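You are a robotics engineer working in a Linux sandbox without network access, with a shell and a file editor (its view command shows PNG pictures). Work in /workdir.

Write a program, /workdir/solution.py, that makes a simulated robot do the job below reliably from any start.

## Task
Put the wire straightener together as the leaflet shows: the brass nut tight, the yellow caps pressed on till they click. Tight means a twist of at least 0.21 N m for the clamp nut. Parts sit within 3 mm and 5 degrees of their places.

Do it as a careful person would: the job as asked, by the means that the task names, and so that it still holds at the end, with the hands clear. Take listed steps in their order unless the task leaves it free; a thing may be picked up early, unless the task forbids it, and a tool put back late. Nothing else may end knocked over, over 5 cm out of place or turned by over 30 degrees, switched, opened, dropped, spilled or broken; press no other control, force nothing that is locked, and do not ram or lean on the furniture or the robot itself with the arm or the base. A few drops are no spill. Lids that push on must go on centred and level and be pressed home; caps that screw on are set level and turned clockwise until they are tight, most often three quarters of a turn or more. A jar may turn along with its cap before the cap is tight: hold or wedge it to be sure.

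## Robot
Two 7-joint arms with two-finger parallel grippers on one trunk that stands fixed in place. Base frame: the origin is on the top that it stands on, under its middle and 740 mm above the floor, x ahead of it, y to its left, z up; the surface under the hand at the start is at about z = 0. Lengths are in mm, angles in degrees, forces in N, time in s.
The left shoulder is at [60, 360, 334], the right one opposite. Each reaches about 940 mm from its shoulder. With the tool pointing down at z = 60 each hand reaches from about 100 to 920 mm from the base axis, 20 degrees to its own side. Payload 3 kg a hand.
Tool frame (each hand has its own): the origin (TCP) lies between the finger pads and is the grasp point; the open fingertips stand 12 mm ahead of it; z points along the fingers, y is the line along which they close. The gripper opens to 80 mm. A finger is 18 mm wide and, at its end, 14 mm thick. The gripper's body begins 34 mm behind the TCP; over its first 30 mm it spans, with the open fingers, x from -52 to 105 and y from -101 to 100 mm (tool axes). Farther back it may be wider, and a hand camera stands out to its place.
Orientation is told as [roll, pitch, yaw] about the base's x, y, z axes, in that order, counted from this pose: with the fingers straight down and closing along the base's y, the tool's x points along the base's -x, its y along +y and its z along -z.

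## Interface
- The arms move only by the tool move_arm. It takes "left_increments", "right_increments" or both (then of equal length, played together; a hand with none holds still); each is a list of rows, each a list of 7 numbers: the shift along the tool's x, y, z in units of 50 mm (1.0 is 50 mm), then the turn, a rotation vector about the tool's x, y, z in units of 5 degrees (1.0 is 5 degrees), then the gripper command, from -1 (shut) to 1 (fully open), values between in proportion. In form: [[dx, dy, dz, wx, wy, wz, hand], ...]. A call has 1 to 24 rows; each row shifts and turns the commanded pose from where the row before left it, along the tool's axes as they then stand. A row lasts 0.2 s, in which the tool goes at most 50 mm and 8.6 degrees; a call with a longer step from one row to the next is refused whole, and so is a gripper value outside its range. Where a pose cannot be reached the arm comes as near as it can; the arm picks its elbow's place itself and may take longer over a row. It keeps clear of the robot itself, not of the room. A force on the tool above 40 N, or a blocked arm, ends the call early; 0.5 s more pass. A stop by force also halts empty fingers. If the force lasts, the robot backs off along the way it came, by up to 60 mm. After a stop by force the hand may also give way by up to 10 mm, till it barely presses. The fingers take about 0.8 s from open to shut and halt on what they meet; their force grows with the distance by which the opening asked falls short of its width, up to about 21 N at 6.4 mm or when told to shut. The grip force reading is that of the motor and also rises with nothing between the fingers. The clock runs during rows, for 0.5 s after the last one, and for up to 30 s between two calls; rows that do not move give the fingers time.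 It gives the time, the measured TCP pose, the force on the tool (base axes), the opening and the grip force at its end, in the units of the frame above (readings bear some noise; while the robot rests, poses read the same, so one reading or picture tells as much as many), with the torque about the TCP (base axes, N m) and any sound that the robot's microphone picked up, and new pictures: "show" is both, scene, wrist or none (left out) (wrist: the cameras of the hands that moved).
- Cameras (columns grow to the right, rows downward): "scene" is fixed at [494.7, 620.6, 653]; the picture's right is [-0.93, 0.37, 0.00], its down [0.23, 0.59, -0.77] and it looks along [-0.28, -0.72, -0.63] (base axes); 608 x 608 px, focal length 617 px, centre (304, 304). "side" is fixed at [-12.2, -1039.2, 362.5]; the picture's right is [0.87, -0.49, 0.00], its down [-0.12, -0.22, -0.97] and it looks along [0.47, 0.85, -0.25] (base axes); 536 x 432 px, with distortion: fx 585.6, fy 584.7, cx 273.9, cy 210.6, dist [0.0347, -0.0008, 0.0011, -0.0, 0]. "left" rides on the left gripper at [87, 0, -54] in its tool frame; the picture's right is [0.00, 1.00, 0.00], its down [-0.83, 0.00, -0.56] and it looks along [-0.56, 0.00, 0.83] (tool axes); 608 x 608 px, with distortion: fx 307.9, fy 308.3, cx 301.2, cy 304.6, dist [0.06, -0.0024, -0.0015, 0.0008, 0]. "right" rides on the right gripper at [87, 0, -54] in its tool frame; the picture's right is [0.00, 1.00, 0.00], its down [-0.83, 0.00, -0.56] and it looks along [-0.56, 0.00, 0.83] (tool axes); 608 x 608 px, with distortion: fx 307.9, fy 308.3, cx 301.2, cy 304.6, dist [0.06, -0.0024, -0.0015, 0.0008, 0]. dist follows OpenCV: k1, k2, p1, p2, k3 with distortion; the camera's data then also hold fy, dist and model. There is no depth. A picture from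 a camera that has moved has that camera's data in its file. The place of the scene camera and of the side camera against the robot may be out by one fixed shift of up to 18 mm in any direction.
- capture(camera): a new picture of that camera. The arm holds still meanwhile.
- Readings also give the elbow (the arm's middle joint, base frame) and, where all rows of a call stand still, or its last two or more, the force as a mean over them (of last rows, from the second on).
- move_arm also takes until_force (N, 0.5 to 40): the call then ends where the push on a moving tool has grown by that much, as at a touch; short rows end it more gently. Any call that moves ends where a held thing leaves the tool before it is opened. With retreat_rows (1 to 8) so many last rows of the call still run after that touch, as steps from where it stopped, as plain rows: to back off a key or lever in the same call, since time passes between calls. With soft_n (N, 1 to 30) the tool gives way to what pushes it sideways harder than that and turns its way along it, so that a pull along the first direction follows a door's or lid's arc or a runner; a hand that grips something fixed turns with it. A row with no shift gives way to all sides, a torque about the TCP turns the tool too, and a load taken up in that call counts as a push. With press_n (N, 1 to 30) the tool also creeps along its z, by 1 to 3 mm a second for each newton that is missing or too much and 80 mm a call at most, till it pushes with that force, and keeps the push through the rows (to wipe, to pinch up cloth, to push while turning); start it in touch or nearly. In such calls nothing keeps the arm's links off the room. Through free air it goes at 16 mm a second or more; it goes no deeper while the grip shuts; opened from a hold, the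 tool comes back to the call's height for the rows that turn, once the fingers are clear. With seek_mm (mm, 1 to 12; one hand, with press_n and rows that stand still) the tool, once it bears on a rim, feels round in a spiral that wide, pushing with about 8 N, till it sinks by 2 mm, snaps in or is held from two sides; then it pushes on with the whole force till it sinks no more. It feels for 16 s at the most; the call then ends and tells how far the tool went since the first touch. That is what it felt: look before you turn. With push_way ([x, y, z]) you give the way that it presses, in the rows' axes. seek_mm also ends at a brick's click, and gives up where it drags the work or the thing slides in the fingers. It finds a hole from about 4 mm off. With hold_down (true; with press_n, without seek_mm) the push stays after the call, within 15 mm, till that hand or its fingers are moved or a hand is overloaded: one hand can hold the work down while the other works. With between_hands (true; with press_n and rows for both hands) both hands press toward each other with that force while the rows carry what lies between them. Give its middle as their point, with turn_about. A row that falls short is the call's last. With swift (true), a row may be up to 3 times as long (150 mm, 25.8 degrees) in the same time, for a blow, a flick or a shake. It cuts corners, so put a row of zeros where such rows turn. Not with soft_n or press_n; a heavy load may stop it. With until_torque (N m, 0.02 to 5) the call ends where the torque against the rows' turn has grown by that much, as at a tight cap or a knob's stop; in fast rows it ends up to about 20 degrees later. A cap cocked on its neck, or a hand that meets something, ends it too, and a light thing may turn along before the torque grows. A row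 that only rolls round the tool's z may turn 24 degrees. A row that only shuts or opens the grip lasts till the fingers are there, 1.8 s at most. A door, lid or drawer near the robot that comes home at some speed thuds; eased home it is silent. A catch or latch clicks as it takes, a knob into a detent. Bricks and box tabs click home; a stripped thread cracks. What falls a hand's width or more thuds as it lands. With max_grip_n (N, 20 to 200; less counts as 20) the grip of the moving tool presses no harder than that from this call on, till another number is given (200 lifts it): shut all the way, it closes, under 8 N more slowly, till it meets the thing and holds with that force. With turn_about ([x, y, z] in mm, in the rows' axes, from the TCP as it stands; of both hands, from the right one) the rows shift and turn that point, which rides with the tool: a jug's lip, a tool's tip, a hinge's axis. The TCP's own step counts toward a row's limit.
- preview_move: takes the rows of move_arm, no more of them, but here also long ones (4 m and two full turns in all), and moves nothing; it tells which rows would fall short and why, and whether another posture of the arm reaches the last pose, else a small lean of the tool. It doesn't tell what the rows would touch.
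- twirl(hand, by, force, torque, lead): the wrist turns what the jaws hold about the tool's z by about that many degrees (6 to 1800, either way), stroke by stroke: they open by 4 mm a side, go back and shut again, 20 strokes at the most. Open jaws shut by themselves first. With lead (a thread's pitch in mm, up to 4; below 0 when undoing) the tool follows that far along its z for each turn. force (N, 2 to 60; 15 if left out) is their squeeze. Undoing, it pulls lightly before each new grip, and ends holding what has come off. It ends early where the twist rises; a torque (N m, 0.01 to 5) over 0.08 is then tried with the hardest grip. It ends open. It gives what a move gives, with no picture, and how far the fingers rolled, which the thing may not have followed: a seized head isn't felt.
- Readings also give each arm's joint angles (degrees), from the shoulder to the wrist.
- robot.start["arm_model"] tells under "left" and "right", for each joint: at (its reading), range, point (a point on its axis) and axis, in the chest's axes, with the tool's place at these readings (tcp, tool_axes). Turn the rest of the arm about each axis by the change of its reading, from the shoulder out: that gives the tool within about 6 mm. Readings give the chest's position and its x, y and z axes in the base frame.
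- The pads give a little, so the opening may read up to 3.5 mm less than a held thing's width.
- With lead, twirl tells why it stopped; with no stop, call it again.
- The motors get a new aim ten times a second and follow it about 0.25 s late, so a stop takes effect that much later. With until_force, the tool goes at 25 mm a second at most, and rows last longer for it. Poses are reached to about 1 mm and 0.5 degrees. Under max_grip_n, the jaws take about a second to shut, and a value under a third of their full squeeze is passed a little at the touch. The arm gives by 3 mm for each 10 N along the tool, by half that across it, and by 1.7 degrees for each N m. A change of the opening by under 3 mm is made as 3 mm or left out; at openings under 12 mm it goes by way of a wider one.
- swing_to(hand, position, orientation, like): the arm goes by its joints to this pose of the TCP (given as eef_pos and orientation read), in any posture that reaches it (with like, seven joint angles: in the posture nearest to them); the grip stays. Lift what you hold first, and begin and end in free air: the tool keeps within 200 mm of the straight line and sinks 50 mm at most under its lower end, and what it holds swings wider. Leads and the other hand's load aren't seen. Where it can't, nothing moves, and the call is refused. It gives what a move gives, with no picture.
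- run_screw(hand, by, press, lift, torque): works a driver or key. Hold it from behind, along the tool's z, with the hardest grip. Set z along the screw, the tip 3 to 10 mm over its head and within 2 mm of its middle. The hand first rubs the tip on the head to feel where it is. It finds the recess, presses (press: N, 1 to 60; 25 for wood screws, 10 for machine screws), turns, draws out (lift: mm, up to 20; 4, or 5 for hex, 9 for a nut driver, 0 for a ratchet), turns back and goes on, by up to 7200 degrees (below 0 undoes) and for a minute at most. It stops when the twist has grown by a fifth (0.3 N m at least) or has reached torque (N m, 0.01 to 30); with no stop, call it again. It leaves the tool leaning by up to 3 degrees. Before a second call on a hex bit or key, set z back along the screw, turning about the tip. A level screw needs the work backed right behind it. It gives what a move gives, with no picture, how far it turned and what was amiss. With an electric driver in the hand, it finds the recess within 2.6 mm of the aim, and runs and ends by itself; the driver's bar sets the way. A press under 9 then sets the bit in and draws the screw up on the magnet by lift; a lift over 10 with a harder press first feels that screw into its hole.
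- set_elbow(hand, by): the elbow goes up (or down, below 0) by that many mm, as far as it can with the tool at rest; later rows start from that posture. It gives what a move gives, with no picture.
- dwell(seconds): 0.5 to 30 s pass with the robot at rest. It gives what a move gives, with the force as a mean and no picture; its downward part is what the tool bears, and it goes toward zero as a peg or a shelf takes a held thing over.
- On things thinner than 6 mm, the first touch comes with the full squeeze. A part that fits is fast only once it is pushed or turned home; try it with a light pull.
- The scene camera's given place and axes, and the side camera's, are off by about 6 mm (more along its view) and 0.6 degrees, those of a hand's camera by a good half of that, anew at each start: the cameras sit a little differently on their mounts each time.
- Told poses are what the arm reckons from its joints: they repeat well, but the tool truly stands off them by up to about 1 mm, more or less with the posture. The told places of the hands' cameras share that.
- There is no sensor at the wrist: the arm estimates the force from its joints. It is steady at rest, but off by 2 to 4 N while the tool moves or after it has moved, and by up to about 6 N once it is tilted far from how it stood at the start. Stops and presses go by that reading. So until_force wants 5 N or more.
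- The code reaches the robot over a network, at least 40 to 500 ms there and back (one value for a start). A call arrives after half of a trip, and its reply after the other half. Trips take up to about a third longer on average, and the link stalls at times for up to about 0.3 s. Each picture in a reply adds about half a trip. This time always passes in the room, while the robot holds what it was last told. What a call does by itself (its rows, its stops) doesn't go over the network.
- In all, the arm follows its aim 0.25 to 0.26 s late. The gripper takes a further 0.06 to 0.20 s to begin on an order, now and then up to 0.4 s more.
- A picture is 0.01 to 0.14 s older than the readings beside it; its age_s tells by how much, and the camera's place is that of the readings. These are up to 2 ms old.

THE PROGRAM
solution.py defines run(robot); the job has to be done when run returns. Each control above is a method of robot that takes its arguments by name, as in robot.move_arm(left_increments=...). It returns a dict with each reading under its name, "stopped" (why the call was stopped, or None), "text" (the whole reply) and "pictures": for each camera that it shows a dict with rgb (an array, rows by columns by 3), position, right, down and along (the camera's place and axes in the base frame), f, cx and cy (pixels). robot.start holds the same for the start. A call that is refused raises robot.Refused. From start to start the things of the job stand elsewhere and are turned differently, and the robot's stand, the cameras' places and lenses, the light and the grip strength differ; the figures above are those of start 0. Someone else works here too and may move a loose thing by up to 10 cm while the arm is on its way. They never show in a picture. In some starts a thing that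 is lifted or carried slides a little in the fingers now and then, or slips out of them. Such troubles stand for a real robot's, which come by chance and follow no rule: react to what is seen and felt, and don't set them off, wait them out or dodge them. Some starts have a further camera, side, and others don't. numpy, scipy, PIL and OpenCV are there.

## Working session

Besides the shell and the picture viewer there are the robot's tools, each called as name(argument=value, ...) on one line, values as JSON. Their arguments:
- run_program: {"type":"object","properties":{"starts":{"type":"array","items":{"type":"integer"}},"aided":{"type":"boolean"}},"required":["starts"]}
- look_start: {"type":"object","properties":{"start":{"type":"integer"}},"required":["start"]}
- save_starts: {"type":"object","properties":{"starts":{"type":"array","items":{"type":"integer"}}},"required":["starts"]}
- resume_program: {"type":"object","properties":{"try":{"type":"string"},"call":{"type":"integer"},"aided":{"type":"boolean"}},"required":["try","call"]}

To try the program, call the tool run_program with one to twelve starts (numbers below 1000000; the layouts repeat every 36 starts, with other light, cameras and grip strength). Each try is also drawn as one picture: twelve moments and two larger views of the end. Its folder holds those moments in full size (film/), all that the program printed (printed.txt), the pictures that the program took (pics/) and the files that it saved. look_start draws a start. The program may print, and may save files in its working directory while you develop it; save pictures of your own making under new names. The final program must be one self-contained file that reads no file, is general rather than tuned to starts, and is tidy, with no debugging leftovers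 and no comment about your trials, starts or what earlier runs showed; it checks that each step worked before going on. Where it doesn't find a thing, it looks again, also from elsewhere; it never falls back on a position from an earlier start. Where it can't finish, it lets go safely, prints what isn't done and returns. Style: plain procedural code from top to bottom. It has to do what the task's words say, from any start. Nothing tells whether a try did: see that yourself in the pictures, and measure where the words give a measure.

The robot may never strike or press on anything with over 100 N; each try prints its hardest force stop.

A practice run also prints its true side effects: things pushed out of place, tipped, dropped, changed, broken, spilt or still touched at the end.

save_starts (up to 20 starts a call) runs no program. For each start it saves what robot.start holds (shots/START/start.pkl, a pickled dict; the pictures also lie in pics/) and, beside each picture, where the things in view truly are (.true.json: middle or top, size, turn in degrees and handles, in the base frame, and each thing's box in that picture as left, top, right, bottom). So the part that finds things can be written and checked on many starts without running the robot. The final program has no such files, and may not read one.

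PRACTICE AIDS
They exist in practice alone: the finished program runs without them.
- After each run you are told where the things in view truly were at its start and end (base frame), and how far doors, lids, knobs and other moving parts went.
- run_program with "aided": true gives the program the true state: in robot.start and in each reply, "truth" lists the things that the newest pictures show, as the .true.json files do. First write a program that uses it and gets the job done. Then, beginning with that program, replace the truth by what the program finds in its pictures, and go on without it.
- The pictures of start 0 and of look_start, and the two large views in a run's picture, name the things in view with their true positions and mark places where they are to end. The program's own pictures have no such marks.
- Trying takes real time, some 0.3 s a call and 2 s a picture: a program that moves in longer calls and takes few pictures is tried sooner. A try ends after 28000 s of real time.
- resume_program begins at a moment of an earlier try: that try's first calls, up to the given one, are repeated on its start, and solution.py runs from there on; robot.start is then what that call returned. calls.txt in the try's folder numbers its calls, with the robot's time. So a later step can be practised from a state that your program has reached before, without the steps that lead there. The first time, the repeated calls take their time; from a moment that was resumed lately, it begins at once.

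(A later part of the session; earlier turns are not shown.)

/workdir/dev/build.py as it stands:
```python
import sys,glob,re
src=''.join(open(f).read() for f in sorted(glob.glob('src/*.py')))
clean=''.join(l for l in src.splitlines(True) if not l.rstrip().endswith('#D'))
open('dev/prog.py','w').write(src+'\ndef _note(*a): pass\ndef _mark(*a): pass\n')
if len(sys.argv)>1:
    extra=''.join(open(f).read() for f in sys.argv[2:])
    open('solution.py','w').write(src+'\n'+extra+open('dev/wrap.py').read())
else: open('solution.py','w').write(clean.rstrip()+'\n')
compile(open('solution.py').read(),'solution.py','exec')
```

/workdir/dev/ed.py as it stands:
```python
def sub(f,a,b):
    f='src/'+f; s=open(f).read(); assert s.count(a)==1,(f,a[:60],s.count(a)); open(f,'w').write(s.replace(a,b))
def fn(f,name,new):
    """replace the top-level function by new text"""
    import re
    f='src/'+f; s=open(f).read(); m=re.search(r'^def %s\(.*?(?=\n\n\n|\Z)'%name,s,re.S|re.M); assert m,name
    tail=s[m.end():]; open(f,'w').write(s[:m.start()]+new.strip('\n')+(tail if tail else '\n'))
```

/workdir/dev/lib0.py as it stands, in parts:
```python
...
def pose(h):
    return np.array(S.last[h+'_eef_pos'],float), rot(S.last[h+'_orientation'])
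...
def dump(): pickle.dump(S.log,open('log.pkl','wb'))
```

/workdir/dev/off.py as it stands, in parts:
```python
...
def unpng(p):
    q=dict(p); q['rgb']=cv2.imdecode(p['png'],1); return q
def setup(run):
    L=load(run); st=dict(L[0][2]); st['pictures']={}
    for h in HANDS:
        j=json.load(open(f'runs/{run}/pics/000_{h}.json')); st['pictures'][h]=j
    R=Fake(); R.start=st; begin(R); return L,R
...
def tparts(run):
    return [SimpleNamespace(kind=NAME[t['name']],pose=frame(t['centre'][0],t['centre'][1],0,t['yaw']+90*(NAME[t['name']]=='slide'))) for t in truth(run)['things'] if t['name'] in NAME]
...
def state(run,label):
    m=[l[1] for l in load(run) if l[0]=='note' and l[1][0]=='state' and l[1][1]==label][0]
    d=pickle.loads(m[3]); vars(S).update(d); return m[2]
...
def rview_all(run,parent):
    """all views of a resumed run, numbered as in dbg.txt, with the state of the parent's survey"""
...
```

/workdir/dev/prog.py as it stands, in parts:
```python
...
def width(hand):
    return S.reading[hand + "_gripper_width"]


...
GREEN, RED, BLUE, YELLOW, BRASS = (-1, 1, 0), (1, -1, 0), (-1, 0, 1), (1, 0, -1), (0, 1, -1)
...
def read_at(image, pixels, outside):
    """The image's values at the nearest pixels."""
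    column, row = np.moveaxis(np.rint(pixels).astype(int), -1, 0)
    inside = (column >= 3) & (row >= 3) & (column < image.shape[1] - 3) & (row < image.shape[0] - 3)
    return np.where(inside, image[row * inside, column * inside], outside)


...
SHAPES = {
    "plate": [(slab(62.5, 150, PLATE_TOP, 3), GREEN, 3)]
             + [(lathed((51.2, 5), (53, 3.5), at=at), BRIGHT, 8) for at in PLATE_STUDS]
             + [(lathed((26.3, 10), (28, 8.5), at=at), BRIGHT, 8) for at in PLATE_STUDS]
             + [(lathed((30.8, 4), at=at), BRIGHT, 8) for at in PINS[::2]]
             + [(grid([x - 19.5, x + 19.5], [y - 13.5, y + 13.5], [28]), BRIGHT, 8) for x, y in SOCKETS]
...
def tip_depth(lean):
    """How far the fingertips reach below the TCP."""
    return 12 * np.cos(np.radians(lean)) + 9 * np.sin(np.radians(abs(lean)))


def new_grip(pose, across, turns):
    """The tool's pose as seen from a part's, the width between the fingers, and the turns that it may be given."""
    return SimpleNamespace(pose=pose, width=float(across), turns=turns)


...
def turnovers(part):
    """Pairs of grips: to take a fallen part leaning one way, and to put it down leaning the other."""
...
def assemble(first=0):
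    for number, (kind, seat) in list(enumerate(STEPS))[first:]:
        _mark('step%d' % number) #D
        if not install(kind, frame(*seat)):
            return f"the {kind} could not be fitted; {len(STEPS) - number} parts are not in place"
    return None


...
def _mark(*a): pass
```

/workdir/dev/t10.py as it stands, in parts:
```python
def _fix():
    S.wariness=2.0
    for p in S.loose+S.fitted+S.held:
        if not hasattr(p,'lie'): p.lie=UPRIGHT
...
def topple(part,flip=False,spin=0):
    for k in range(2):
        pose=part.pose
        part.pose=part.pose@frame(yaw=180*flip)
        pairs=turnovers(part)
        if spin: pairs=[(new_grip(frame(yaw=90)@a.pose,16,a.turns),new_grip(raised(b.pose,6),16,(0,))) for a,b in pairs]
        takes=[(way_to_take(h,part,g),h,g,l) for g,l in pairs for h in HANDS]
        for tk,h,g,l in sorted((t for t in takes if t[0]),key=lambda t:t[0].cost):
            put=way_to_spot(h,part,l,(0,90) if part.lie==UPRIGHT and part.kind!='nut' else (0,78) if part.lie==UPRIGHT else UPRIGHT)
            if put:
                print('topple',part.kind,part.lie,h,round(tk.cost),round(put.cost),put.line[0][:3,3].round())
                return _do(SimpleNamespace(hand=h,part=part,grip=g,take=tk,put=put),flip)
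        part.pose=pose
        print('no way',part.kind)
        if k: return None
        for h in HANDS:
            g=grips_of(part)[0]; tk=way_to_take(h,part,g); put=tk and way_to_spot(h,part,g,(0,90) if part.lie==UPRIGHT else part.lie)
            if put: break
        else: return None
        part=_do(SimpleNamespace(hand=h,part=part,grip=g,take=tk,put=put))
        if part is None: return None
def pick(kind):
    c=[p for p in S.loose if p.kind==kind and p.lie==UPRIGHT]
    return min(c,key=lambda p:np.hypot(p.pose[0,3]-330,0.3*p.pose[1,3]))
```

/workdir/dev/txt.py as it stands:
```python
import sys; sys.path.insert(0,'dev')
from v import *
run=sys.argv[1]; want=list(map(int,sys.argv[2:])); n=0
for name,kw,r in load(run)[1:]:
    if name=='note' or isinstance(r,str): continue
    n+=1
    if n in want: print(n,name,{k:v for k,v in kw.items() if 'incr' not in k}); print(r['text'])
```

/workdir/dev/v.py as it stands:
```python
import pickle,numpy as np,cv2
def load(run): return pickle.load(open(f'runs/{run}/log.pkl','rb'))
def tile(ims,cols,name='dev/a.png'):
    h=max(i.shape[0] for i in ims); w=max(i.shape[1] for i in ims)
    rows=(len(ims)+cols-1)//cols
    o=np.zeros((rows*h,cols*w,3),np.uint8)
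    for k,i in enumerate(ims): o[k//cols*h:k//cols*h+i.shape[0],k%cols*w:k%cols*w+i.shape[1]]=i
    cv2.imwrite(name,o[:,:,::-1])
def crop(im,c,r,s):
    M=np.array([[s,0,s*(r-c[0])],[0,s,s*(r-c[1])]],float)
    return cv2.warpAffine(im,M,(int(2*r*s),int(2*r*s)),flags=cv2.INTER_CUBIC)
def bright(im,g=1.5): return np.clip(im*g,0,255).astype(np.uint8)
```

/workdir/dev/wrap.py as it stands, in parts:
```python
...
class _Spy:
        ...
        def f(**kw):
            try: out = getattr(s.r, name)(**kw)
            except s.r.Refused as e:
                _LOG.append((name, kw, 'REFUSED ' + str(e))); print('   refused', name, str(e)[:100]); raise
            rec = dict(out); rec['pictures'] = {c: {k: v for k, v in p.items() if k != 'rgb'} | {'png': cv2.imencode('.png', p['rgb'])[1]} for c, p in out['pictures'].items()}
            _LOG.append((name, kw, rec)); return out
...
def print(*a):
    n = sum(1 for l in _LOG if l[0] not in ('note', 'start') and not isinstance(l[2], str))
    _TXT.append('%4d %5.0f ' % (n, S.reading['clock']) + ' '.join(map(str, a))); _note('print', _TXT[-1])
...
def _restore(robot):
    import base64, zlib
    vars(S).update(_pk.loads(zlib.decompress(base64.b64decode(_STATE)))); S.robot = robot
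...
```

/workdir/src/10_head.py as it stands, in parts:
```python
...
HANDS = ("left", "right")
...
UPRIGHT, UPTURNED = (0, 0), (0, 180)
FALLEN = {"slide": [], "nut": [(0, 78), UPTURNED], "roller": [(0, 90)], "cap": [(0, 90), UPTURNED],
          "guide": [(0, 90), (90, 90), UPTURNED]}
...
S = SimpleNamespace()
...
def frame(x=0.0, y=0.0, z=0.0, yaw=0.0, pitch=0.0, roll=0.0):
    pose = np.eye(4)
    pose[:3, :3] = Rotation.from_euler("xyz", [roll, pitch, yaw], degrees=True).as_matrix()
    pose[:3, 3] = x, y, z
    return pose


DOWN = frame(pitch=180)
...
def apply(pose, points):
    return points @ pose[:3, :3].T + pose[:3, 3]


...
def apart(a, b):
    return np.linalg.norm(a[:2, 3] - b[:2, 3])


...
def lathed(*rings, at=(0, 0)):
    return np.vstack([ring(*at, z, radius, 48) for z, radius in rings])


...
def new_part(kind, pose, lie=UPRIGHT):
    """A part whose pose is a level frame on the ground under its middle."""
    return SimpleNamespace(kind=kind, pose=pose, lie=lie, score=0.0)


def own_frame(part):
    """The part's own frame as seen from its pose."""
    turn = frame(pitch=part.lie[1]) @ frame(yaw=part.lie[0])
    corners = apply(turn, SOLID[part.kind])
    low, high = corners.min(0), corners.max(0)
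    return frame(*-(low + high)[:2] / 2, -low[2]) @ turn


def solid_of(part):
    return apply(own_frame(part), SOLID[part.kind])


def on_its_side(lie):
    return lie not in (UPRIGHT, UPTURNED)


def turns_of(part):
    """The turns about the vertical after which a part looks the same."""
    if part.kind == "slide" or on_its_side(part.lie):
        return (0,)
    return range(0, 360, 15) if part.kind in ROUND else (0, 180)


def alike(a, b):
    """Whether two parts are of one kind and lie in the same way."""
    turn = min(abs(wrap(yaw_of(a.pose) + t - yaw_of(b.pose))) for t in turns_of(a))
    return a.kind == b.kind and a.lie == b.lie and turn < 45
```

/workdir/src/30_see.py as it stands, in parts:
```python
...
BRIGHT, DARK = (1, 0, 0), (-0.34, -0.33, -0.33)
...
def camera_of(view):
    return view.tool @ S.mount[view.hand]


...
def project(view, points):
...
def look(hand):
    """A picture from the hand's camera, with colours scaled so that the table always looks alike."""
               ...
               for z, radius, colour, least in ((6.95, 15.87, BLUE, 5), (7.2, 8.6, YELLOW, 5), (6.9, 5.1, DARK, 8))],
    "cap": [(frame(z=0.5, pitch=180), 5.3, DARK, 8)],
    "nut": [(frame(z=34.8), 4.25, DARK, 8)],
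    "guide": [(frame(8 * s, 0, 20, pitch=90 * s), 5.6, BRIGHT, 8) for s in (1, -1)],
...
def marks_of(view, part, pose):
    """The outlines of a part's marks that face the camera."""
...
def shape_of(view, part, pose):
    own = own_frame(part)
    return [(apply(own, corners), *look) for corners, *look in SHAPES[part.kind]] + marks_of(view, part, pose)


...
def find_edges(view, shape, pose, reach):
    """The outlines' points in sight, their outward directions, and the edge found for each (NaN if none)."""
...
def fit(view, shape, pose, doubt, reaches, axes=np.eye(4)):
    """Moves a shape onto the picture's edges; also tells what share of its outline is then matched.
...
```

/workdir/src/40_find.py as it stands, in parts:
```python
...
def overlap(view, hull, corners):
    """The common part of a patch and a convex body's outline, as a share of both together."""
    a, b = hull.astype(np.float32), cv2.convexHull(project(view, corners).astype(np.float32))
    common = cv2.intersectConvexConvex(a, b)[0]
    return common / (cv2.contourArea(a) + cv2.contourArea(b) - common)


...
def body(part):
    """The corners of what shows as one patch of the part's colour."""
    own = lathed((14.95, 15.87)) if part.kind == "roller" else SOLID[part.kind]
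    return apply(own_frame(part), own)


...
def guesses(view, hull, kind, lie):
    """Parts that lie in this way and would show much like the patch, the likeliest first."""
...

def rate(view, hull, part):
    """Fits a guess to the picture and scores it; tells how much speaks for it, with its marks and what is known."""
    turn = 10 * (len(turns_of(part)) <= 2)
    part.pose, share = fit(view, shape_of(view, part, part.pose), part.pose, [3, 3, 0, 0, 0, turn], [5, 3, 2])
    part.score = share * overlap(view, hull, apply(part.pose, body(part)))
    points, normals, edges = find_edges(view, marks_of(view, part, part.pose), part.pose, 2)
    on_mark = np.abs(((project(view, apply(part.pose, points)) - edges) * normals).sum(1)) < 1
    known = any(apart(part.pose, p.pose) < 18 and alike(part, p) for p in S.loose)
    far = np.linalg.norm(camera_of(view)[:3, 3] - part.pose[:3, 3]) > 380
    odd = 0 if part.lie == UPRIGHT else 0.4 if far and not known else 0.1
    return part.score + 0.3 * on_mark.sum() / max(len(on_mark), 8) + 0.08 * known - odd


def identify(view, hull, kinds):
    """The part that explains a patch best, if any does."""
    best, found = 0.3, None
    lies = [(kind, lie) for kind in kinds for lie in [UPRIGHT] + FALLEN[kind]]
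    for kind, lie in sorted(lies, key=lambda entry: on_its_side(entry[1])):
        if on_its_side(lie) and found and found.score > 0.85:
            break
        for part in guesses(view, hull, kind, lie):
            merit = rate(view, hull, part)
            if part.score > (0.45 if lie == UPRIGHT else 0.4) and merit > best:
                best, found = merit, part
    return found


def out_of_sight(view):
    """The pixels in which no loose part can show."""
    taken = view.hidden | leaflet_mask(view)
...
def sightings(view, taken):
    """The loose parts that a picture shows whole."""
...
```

View /workdir/dev/a.png

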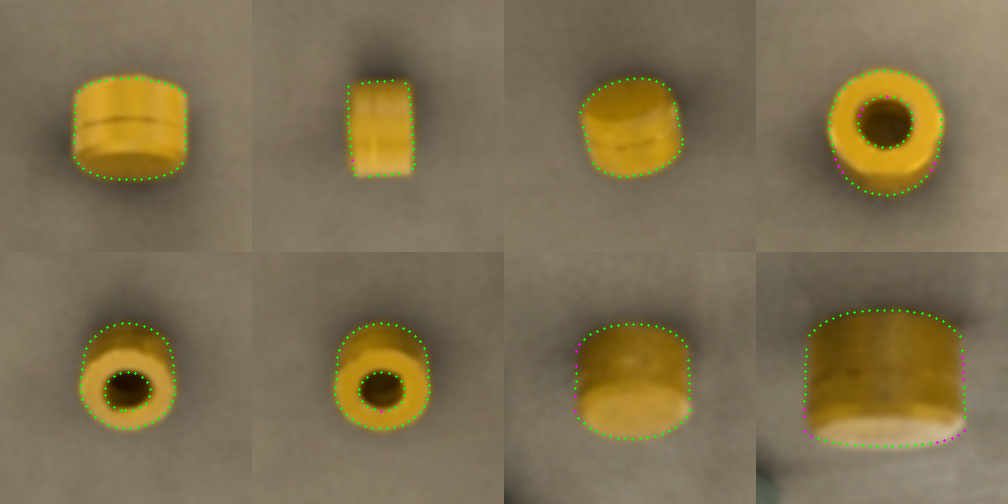

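```bash
cd /workdir && export OMP_NUM_THREADS=1; python3 - <<'E'
import sys; sys.path.insert(0,'dev')
from ed import *
sub('30_see.py','"nut": [(frame(z=34.8), 4.25, DARK, 8)],','"nut": [(frame(z=34.8), 4.25, DARK, 8), (frame(z=1, pitch=180), 4.25, DARK, 8)],')
fn('40_find.py','rate','''
def rate(view, hull, part):
    """Fits a guess to the picture and scores it; tells how much speaks for it, with its marks and what is known."""
    turn = 10 * (len(turns_of(part)) <= 2)
    part.pose, share = fit(view, shape_of(view, part, part.pose), part.pose, [3, 3, 0, 0, 0, turn], [5, 3, 2])
    part.score = share * overlap(view, hull, apply(part.pose, body(part)))
    points, normals, edges = find_edges(view, marks_of(view, part, part.pose), part.pose, 2)
    misses = ((project(view, apply(part.pose, points)) - edges) * normals).sum(1)
    marked = (np.abs(misses) < 1).sum() / max(len(misses), 8)
    known = any(apart(part.pose, p.pose) < 18 and alike(part, p) for p in S.loose)
    far = np.linalg.norm(camera_of(view)[:3, 3] - part.pose[:3, 3]) > 380
    if part.score < (0.45 if part.lie == UPRIGHT else 0.4) or (part.lie == UPTURNED and marked < 0.4 and not known):
        return 0.0
    odd = 0 if part.lie == UPRIGHT else 0.4 if far and not known else 0.1
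    return part.score + 0.3 * marked + 0.12 * known - odd
''')
fn('40_find.py','identify','''
def identify(view, hull, kinds):
    """The part that explains a patch best, if any does."""
    best, found = 0.3, None
    lies = [(kind, lie) for kind in kinds for lie in [UPRIGHT] + FALLEN[kind]]
    for kind, lie in sorted(lies, key=lambda entry: on_its_side(entry[1])):
        parts = [new_part(kind, p.pose, lie) for p in S.loose
                 if (p.kind, p.lie) == (kind, lie) and overlap(view, hull, apply(p.pose, body(p))) > 0.42]
        if not (on_its_side(lie) and found and found.score > 0.85):
            parts += guesses(view, hull, kind, lie)
        for part in parts:
            merit = rate(view, hull, part)
            if merit > best:
                best, found = merit, part
    return found
''')
s=open('dev/t10.py').read()
s=s.replace("        part.pose=part.pose@frame(yaw=180*flip)\n        pairs=turnovers(part)\n","        pairs=turnovers(part) if not flip else overturns(part)\n").replace("put=put),flip)","put=put))")
s+='''
def overturns(part):
    held = apply(own_frame(part), np.array([0, 0, {"nut": 28, "roller": 8, "cap": 7.5, "guide": 18}[part.kind]]))
    solid = solid_of(part) - held
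    pairs = []
    for yaw, before, after in ((0, -32, 48), (180, -48, 32)):
        height = -apply(frame(pitch=after - before), solid)[:, 2].min()
        back = max(0, *((2 + tip_depth(lean) - z) / np.cos(np.radians(lean))
                        for z, lean in ((held[2], before), (height, after))))
        tool, across = frame(z=back, yaw=yaw) @ DOWN, np.ptp(solid[:, 1])
        pairs.append((new_grip(frame(*held, pitch=before) @ tool, across, turns_of(part)),
                      new_grip(frame(z=height, pitch=after) @ tool, across, (0,))))
    return pairs
'''
open('dev/t10.py','w').write(s)
E
cat > /tmp/t.py <<'E'
def run(robot):
    _restore(robot); _fix()
    for kind,n in (('nut',2),('guide',2),('roller',2)):
        p=topple(pick(kind))
        if p and n>1: p=topple(p,True)
    topple(pick('guide'),spin=1)
    p=topple(pick('cap')); p=p and topple(p,True)
    _mark('end')
    print(assemble())
E
python3 dev/resume.py 025_start20 step0 dev/t10.py /tmp/t.py
```

```text
call 90
```

resume_program(try="025_start20", call=90)

```text
start 20: the program ran to its end; ended at 2439 s after 1123 calls; force stops 0; side effects: none; picture: runs/028_start20/film.png
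truly, at the start (base frame, mm): roller slide middle [116.0, -169.0, 19.0], turned 177.0 degrees; grooved roller middle [212.0, 108.0, 8.0], turned -90.0 degrees; grooved roller middle [211.0, 245.0, 8.0], turned -65.0 degrees; grooved roller middle [344.0, 310.0, 8.0], turned 155.0 degrees; grooved roller middle [441.0, 368.0, 8.0], turned -91.0 degrees; grooved roller middle [440.0, 95.0, 8.0], turned 109.0 degrees; wire guide middle [360.0, 167.0, 17.0], turned -153.0 degrees; wire guide middle [478.0, 309.0, 17.0], turned 66.0 degrees; clamp nut middle [422.0, -334.0, 18.0], turned -31.0 degrees; stud cap middle [206.0, -86.0, 8.0], turned -148.0 degrees; stud cap middle [413.0, -393.0, 8.0], turned -81.0 degrees; stud cap middle [304.0, -441.0, 8.0], turned 24.0 degrees; stud cap middle [364.0, -253.0, 8.0], turned -139.0 degrees; stud cap middle [398.0, -125.0, 8.0], turned 128.0 degrees; leaflet middle [631.0, -67.0, 133.0], turned -91.0 degrees
truly, at the end (base frame, mm): roller slide middle [344.0, -51.0, 35.0], turned -90.0 degrees; grooved roller middle [291.0, 14.0, 36.0], turned -75.0 degrees; grooved roller middle [327.0, -82.0, 36.0], turned -170.0 degrees; grooved roller middle [327.0, -18.0, 36.0], turned -36.0 degrees; grooved roller middle [291.0, -50.0, 36.0], turned -105.0 degrees; grooved roller middle [291.0, -114.0, 36.0], turned 18.0 degrees; wire guide middle [309.0, 68.0, 33.0], turned 90.0 degrees; wire guide middle [309.0, -168.0, 33.0], turned -91.0 degrees; clamp nut middle [360.0, -50.0, 46.0], turned -78.0 degrees; stud cap middle [291.0, -50.0, 52.0], turned -163.0 degrees; stud cap middle [291.0, 14.0, 52.0], turned -111.0 degrees; stud cap middle [327.0, -83.0, 52.0], turned 99.0 degrees; stud cap middle [291.0, -114.0, 52.0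], turned -138.0 degrees; stud cap middle [327.0, -19.0, 52.0], turned -62.0 degrees; leaflet middle [631.0, -67.0, 133.0], turned -91.0 degrees
1123  2438 None real 2135 s, cpu 215 s
```

```bash
cd /workdir && grep -E "plan|topple|found|no way|LOST|failed|not as|short|no room|looked round \{'|  put|could not|None" runs/028_start20/dbg.txt | cut -c1-110
```

```text
   0   140 topple nut (0, 0) right 10 43 [440. -60.  17.]
  23   190     put 0.1 -0.2
  42   220     found nut (0, 78) [440. -70.   0.] 90 0.51
  42   220 topple nut (0, 78) right 38 60 [183.  38.  17.]
  61   261     put -1.3 0.5
  71   277     found nut (0, 180) [181.  38.   0.] 0 0.55
  71   277 topple guide (0, 0) left 15 36 [440. -56.  17.]
  92   324     put 0.3 -0.0
 106   345     found guide (0, 90) [441. -62.   0.] 90 0.91
 106   345 no way guide
 134   398     put 0.5 0.2
 145   414     found guide (0, 90) [441.  -1.   0.] -60 0.92
 145   414 no way guide
 145   414 topple roller (0, 0) left 8 16 [327. 160.  32.]
 165   459     put -0.0 0.1
 188   497     found roller (0, 90) [325. 164.   0.] 179 0.9
 202   522     found roller (0, 0) [212. 108.   0.] 0 0.96
 202   522 topple roller (0, 90) left 10 16 [323. 160.  17.]
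 210   538     not as thought roller (0, 90)
 211   540 take failed
 211   540 topple guide (0, 0) left 15 19 [440. -86.  23.]
 237   590     put 2.1 -0.6
 248   607     found guide (90, 90) [440. -79.   0.] -90 0.62
 248   607 no way cap
 262   637     put 0.0 -0.3
 280   666     found cap (0, 0) [160. -40.   0.] 0 0.94
 280   666 topple cap (0, 0) left 15 14 [407. 184.  20.]
 299   706     put 2.2 -5.4
 309   722     found cap (0, 90) [400. 181.   0.] 32 0.9
 309   722 topple cap (0, 90) right 48 13 [147. -76.  17.]
 332   771     put -0.4 -0.1
 354   808     found cap (0, 180) [142. -79.   0.] 0 0.93
 354   808   plan slide (0, 0) left 21 [ 117. -169.] lean 0 w 74 
 380   854   plan nut (0, 180) right 216 [181.  39.] lean 32 w 31 [180. -12.]
 406   910     put -0.4 -0.4
 417   927     found nut (0, 78) [174.  -4.   0.] -99 0.72
 417   927   plan nut (0, 78) left 191 [174.  -4.] lean 0 w 41 [180. -20.]
 436   966     put -1.4 0.0
 457  1000     found nut (0, 78) [185. -18.   0.] -65 0.45
 457  1000   plan nut (0, 78) left 201 [185. -18.] lean 32 w 31 [180. -20.]
 476  1040     put 2.7 0.0
 494  1070     found nut (0, 0) [183. -24.   0.] 0 0.67
 494  1070   plan nut (0, 0) left 21 [183. -24.] lean 0 w 31 
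 534  1361   plan roller (0, 0) left 13 [440.  95.] lean 0 w 40 
 557  1401   plan roller (0, 0) left 22 [441. 369.] lean 0 w 40 
 579  1441   plan roller (0, 0) right 25 [213. 108.] lean 0 w 40 
 604  1485   plan roller (0, 0) right 59 [210. 243.] lean 0 w 40 
 626  1522   plan roller (0, 90) right 257 [324. 164.] lean 48 w 40 [198.   3.]
 647  1565     put -1.8 -0.0
 665  1592     found roller (0, 0) [199.  -0.   0.] 0 0.97
 665  1592   plan roller (0, 0) right 54 [199.  -0.] lean 0 w 40 
 688  1630   plan cap (0, 0) left 29 [ 362. -252.] lean 0 w 22 
 714  1677   plan cap (0, 0) left 19 [141. -80.] lean 0 w 22 
 754  1789     put 0.8 0.2
 771  1814     found cap (0, 180) [200.  -0.   0.] 0 0.96
 771  1814   plan cap (0, 0) left 28 [206. -86.] lean 0 w 22 
 800  1862   plan cap (0, 0) left 24 [201.  -0.] lean 0 w 22 
 803  1868     not as thought cap (0, 180)
 804  1870   plan cap (0, 0) right 49 [ 414. -392.] lean 0 w 22 
 835  1922   plan cap (0, 0) right 88 [ 305. -441.] lean 0 w 22 
 865  1978   plan cap (0, 180) right 201 [201.  -1.] lean 32 w 22 [436. 107.]
 889  2026     put -1.0 -0.8
 901  2045     found cap (0, 90) [440. 103.   0.] -60 0.91
 901  2045   plan cap (0, 90) right 209 [440. 103.] lean 32 w 22 [436. 107.]
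 918  2080     put -1.8 -0.0
 930  2098     found cap (0, 0) [440.  99.   0.] 0 0.83
 930  2098   plan cap (0, 0) right 24 [440.  99.] lean 0 w 22 
 952  2132   plan guide (90, 90) left 223 [439. -79.] lean 48 w 16 [199.  -2.]
 977  2186     put -0.4 0.1
1003  2227     found guide (0, 0) [199.  -2.   0.] 150 0.82
1003  2227   plan guide (0, 0) left 34 [199.  -2.] lean 0 w 16 
1029  2270   plan guide (0, 90) left 168 [440.  -1.] lean 0 w 34 [440.   0.]
1045  2304     put 0.4 0.2
1056  2318     found guide (0, 90) [440.  -0.   0.] 90 0.89
1056  2318   plan guide (0, 90) right 196 [440.  -0.] lean 48 w 28 [443.   6.]
1081  2371     put -0.4 -0.3
1097  2396     found guide (0, 0) [442.   2.   0.] 60 0.83
1097  2396   plan guide (0, 0) right 41 [442.   2.] lean 0 w 16 
1123  2438 None
```

```bash
cd /workdir && export OMP_NUM_THREADS=1; sed -n '/^ 714/,/^ 771/p' runs/028_start20/dbg.txt | cut -c1-130 | head -30; cat > /tmp/a.py <<'E'
import sys; sys.path.insert(0,'dev')
from off import *
V=rview_all('028_start20','025_start20'); pickle.dump((V,{k:v for k,v in vars(S).items() if k!='robot'}),open('/tmp/V28.pkl','wb'))
ims=[]; S.loose=[]
for n,v in V.items():
    c=(142,-79) if 335<n<722 else (200,0) if 756<n<876 else None
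    if c is None: continue
    p=new_part('cap',frame(*c),UPTURNED); d=np.linalg.norm(camera_of(v)[:3,3]-p.pose[:3,3])
    if d>330 or read_at(v.hidden,project(v,np.array([[*c,10.]])),1)[0] or not marks_of(v,p,p.pose): continue
    S.reading=v.reading
    pose,s=fit(v,[(apply(own_frame(p),SHAPES['cap'][0][0]),YELLOW,8)],p.pose,[3,3,0,0,0,0],[7,5,3,2]); out=[]
    for r,z in ((5.3,14.5),(5.3,15),(5.6,15),(5,15),(5,14),(4.7,14),(5.9,15)):
        P,N,E=find_edges(v,[(lathed((z,r)),DARK,8)],pose,2); m=((project(v,apply(pose,P))-E)*N).sum(1); out.append('%.2f(%.1f)'%((np.abs(m)<1).mean(),np.nanmean(m)))
    print(n,round(d),round(s,2),*out)
E
python3 /tmp/a.py
```

```text
 714  1677     plate 0.42 [ 0.3 -0.1  0.2 -0.  -0.4  0. ]
 714  1677     seen cap 1.0 [-0.1  0.3  0.3]
 714  1677   plan cap (0, 0) left 19 [141. -80.] lean 0 w 22 
 717  1684     relocate cap (0, 0) 1.0 [ 0.9 -0.3  0.2  0. ]
 719  1688     relocate cap (0, 0) 1.0 [-0.   0.3  0.8  0. ]
 721  1692     grip 21.3 40.1
 724  1696     in hand 0.9 [-0.  -0.3 -0.3  0.   0.   0. ] 21.3
 724  1696     plate 0.55 [ 0.1  0.3  0.5 -0.1 -0.2 -0. ]
 726  1699     plate 0.52 [-0.3 -0.   0.2 -0.  -0.1 -0.1]
 728  1703       ! stopped in row 3 (left hand): the force on the tool changed by as much as was asked; the commanded pose now li 
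 729  1705     rest [-0.5  0.2 -9.5] [0.2, 0.5, 7.2]
 730  1722     seek [ 0.4  0.7 -9.4] [-2.0, 1.2, 7.2]
 733  1724     in hand 0.93 [ 0.   0.  -0.1  0.   0.  -0. ] 21.3
 733  1724     plate 0.56 [-0.1  0.4  0.4 -0.1 -0.2 -0. ]
 735  1727     plate 0.5 [ 0.1 -0.1  0.1 -0.1 -0.1 -0.1]
 737  1730       ! stopped in row 3 (left hand): the force on the tool changed by as much as was asked; the commanded pose now li 
 738  1733     rest [-0.5  0.3 -9.5] [-1.6, 3.9, 7.9]
 739  1750     seek [-0.3 -0.7 -9.3] [2.6, 0.7, 7.2]
 742  1752     in hand 0.93 [ 0.  -0.  -0.1 -0.   0.  -0. ] 21.3
 742  1752     plate 0.57 [ 0.2  0.   0.4 -0.  -0.2  0. ]
 744  1755     plate 0.52 [ 0.2  0.2 -0.  -0.  -0.1 -0.1]
 746  1758       ! stopped in row 3 (left hand): the force on the tool changed by as much as was asked; the commanded pose now li 
 747  1760     rest [-0.3 -0.3 -9.5] [-0.9, 1.8, 9.1]
 748  1777     seek [ 0.1 -1.9 -9.6] [2.2, -1.4, 5.6]
 752  1782     in hand 0.9 [ 0.   0.  -0.2  0.  -0.   0. ] 21.3
 754  1789       ! stopped in row 4 (left hand): the force on the tool changed by as much as was asked; the commanded pose now li 
 754  1789     put 0.8 0.2
 757  1792     looked round {}
 771  1814     looked round {}
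343 227 1.0 0.89(0.3) 0.50(0.3) 0.47(0.7) 0.76(-0.1) 0.94(-0.1) 0.81(-0.6) 0.45(1.1)
354 227 1.0 0.83(0.1) 0.44(0.1) 0.58(0.5) 0.47(-0.3) 0.88(-0.4) 0.69(-0.7) 0.50(0.9)
362 153 0.99 0.69(0.4) 0.59(0.4) 0.39(1.3) 0.65(-0.4) 0.67(-0.5) 0.32(-1.3) 0.16(1.3)
364 103 0.56 0.42(0.3) 0.31(0.0) 0.40(0.5) 0.39(-0.1) 0.45(-0.9) 0.00(-1.5) 0.12(1.4)
391 298 0.96 0.60(0.2) 0.00(0.5) 0.00(0.4) 0.00(0.2) 1.00(0.1) 0.89(-0.1) 0.00(0.5)
404 249 0.91 0.56(0.5) 0.39(0.4) 0.42(0.7) 0.35(0.2) 1.00(0.0) 0.81(-0.4) 0.40(0.5)
409 233 1.0 0.53(0.3) 0.30(0.3) 0.33(0.5) 0.39(-0.0) 0.83(-0.2) 0.65(-0.7) 0.41(0.7)
413 235 1.0 0.65(0.3) 0.50(0.3) 0.52(0.8) 0.32(-0.1) 0.95(-0.1) 0.71(-0.6) 0.50(0.7)
417 211 0.98 0.58(0.7) 0.54(0.7) 0.42(1.2) 0.74(0.2) 1.00(0.1) 0.77(-0.4) 0.22(1.3)
426 195 1.0 0.17(-0.1) 0.13(-0.7) 0.21(-0.8) 0.09(0.6) 0.64(-0.4) 0.50(-0.8) 0.46(-0.4)
428 164 0.67 0.10(-0.2) 0.38(-0.6) 0.48(-0.6) 0.22(-0.5) 0.85(-0.1) 0.62(-0.6) 0.62(-0.3)
434 208 0.89 0.42(0.0) 0.26(0.1) 0.20(0.2) 0.29(0.0) 0.82(-0.4) 0.62(-0.6) 0.43(0.1)
439 203 1.0 0.47(0.3) 0.16(0.1) 0.20(-0.3) 0.11(-0.0) 1.00(-0.1) 0.76(-0.5) 0.43(-0.1)
446 217 1.0 0.68(0.1) 0.36(0.1) 0.48(0.6) 0.65(-0.4) 0.75(-0.4) 0.53(-0.9) 0.46(1.0)
457 203 1.0 0.79(-0.1) 0.67(-0.0) 0.46(0.5) 0.61(-0.4) 0.78(-0.6) 0.52(-1.0) 0.44(1.0)
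461 160 0.9 0.27(0.5) 0.04(-1.7) 0.04(-1.2) 0.08(1.0) 1.00(0.0) 0.78(-0.4) 0.10(-0.9)
474 212 0.96 0.77(-0.1) 0.55(-0.1) 0.65(0.5) 0.52(-0.6) 0.71(-0.6) 0.40(-1.1) 0.56(0.8)
479 193 0.95 0.72(0.0) 0.42(0.1) 0.56(0.7) 0.50(-0.4) 0.75(-0.5) 0.45(-1.0) 0.54(0.7)
483 216 1.0 0.67(0.2) 0.33(0.2) 0.52(0.7) 0.50(-0.2) 1.00(-0.3) 0.53(-0.8) 0.46(0.7)
494 205 0.98 0.78(-0.1) 0.52(0.0) 0.60(0.5) 0.64(-0.5) 0.73(-0.6) 0.48(-1.1) 0.42(1.1)
504 194 1.0 0.52(0.3) 0.26(0.4) 0.29(0.3) 0.27(-0.1) 1.00(-0.2) 0.60(-0.7) 0.48(0.2)
506 156 0.76 0.21(-0.1) 0.14(-0.6) 0.32(-0.7) 0.14(0.1) 0.89(-0.3) 0.46(-0.9) 0.45(-0.4)
517 328 0.66 0.50(0.4) 0.17(-0.6) 0.08(0.2) 0.09(-1.1) 0.64(0.3) 0.82(-0.0) 0.14(0.0)
531 323 0.5 0.92(0.5) 0.69(0.5) 0.62(0.7) 0.75(0.3) 0.42(0.3) 0.45(0.1) 0.57(0.9)
548 239 1.0 0.13(-0.8) 0.17(-0.9) 0.36(-0.8) 0.05(0.8) 0.36(-0.1) 0.33(-0.5) 0.27(-0.3)
550 228 1.0 0.14(-0.4) 0.33(-0.8) 0.43(-1.3) 0.00(0.1) 0.83(-0.3) 0.60(-0.9) 0.50(-0.7)
557 237 1.0 0.12(-0.4) 0.46(-0.6) 0.52(-0.6) 0.22(0.3) 0.64(-0.0) 0.62(-0.5) 0.48(-0.2)
645 235 1.0 0.47(0.2) 0.00(0.3) 0.06(0.3) 0.00(-0.0) 1.00(0.1) 1.00(-0.2) 0.00(0.4)
650 231 1.0 0.40(0.4) 0.00(-0.5) 0.00(-1.0) 0.00(-0.4) 1.00(0.2) 1.00(0.1) 0.06(-0.7)
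661 228 1.0 0.68(-0.1) 0.55(-0.1) 0.67(0.5) 0.38(-0.5) 0.62(-0.6) 0.55(-0.9) 0.64(0.7)
665 213 0.91 0.92(0.4) 0.65(0.5) 0.41(1.1) 0.79(-0.1) 1.00(-0.2) 0.65(-0.8) 0.31(1.4)
671 180 1.0 0.23(0.3) 0.26(-0.5) 0.33(-0.3) 0.17(0.4) 0.66(-0.3) 0.54(-0.9) 0.54(0.2)
673 142 0.96 0.08(-0.7) 0.09(0.0) 0.08(-0.9) 0.05(0.8) 0.62(-0.6) 0.30(-1.2) 0.15(-1.1)
717 164 1.0 0.68(0.3) 0.32(0.4) 0.50(0.6) 0.35(-0.2) 1.00(-0.3) 0.55(-0.8) 0.36(0.6)
719 122 0.68 0.22(-0.0) 0.12(-0.6) 0.26(-0.7) 0.17(-0.2) 0.87(-0.6) 0.36(-1.2) 0.47(-0.4)
757 159 1.0 0.60(0.2) 0.28(0.2) 0.37(0.7) 0.33(-0.2) 0.83(-0.4) 0.45(-1.0) 0.50(0.4)
760 225 1.0 0.72(0.2) 0.61(0.2) 0.68(0.6) 0.53(-0.2) 1.00(-0.2) 0.81(-0.6) 0.45(1.0)
771 227 1.0 0.83(0.0) 0.56(0.0) 0.63(0.4) 0.47(-0.4) 0.94(-0.4) 0.50(-0.8) 0.55(0.7)
783 182 1.0 0.15(-0.0) 0.07(-0.8) 0.34(-0.8) 0.08(0.9) 0.58(-0.4) 0.46(-0.9) 0.61(-0.3)
785 147 0.7 0.14(-0.5) 0.26(-0.6) 0.45(-0.9) 0.06(-0.8) 0.86(-0.2) 0.52(-0.9) 0.57(-0.6)
790 143 0.93 1.00(0.3) 0.65(0.3) 0.32(1.4) 0.49(-0.8) 0.64(-0.8) 0.00(-1.9) 0.07(-0.2)
800 138 0.94 0.83(0.4) 0.63(0.3) 0.37(1.1) 0.49(-0.9) 0.66(-0.8) 0.00(-1.7) 0.08(-0.2)
803 163 1.0 0.64(0.3) 0.32(0.3) 0.46(0.6) 0.30(-0.3) 0.96(-0.3) 0.50(-0.9) 0.54(0.4)
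824 151 1.0 0.58(0.6) 0.53(0.8) 0.06(0.4) 0.84(-0.2) 0.86(-0.3) 0.12(-1.3) 0.26(0.2)
826 131 1.0 0.74(0.7) 0.59(0.8) 0.04(0.8) 0.82(-0.4) 0.98(-0.5) 0.00(-1.7) 0.13(-0.5)
835 145 1.0 0.60(0.8) 0.51(0.9) 0.00(0.9) 0.98(-0.2) 0.91(-0.4) 0.05(-1.4) 0.21(-0.1)
875 184 1.0 0.41(0.2) 0.00(-1.1) 0.06(-1.1) 0.00(-1.2) 0.62(0.1) 0.67(-0.2) 0.11(-1.1)
```

```bash
cd /workdir && export OMP_NUM_THREADS=1; python3 - <<'E'
import sys; sys.path.insert(0,'dev')
from ed import *
sub('30_see.py','(frame(z=0.5, pitch=180), 5.3, DARK, 8)','(frame(z=1.1, pitch=180), 5.15, DARK, 8)')
sub('40_find.py','marked = (np.abs(misses) < 1).sum()','marked = (np.abs(misses) < 1.5).sum()')
sub('40_find.py','''    odd = 0 if part.lie == UPRIGHT else 0.4 if far and not known else 0.1
    return part.score + 0.3 * marked + 0.12 * known - odd''','''    belief = (0.35 if far else 0.12) if known else 0 if part.lie == UPRIGHT else -0.4 if far else -0.1
    return part.score + 0.45 * marked + belief''')
E
python3 dev/build.py dbg; cat > dev/regress.py <<'E'
import sys; sys.path.insert(0,'dev')
from off import *
def fixed(d):
    for k in ('loose','fitted','held'):
        for p in d[k]:
            if not hasattr(p,'lie'): p.lie=UPRIGHT
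    return d
for run in sys.argv[1:]:
    L,R=setup(run); state(run,'step0'); fixed(vars(S)); n=0; cnt=0; t0=time.time(); out=[]
    for name,kw,r in L[1:]:
        if name=='note':
            if kw[0]=='state': vars(S).update({k:v for k,v in fixed(pickle.loads(kw[3])).items() if k!='reading'})
            continue
        if isinstance(r,str): continue
        n+=1
        if name=='capture' and kw['camera'] in HANDS:
            R.capture=lambda camera,r=r:{'pictures':{camera:unpng(r['pictures'][camera])}}
            v=look(kw['camera']); keep=S.loose; S.loose=[]
            if width(v.hand)>42:
              for s in sightings(v,out_of_sight(v)):
                cnt+=1; d=np.linalg.norm(camera_of(v)[:3,3]-s.pose[:3,3])
                k=min(tparts(run),key=lambda p:apart(p.pose,s.pose)); e=apart(k.pose,s.pose)
                if s.lie!=UPRIGHT or (e<18 and k.kind!=s.kind): out.append('%d:%s%s/%s e%.0f d%.0f s%.2f'%(n,s.kind,s.lie,k.kind,e,d,s.score))
            S.loose=keep
        elif 'left_eef_pos' in r: S.reading=r
    print(run,cnt,'%.0fs'%(time.time()-t0),*out,sep=' | ')
E
(python3 dev/regress.py 025_start15 025_start16 025_start17 025_start19 > /tmp/r1 &) ; python3 dev/regress.py 025_start20 025_start21 025_start23 024_start9 > /tmp/r2; sleep 20; cat /tmp/r1 /tmp/r2
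```

```text
025_start15 | 193 | 41s | 221:guide(0, 180)/guide e4 d359 s0.45
025_start16 | 208 | 65s | 12:guide(0, 90)/guide e10 d666 s0.53 | 327:guide(90, 90)/guide e10 d245 s0.41 | 470:guide(90, 90)/guide e13 d326 s0.47
025_start17 | 179 | 40s | 37:cap(0, 90)/cap e5 d330 s0.57
025_start19 | 168 | 36s
025_start20 | 158 | 36s | 38:cap(0, 90)/cap e6 d311 s0.74
025_start21 | 215 | 50s | 19:guide(90, 90)/guide e4 d292 s0.78 | 23:roller(0, 90)/roller e1 d307 s0.40
025_start23 | 190 | 36s
024_start9 | 177 | 42s
```

```bash
cd /workdir
python3 dev/build.py dbg && wc -l solution.py && cat > dev/verdict.py <<'E'
"""short account of each start of a run, from dbg.txt"""
import sys,glob,re
for d in sorted(glob.glob('runs/%s_start*'%sys.argv[1]),key=lambda d:int(d.split('start')[1])):
    try: L=open(d+'/dbg.txt').read().splitlines()
    except OSError: print(d,'no dbg'); continue
    c=lambda w:sum(w in l for l in L)
    lost=[l.split('LOST')[1].split()[0] for l in L if 'LOST' in l]
    print(d[5:],L[-1].strip()[:90],'| plans',c('  plan '),'relays',c('  put '),'lost',lost,'short',c('fell short'),'notas',c('not as thought'),'noroom',c('no room'),'noplan',c('no plan'),'barred',c('way barred'),'seek',c('  seek'),'pushed',c('pushed'))
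E
```

```text
1582 solution.py
```

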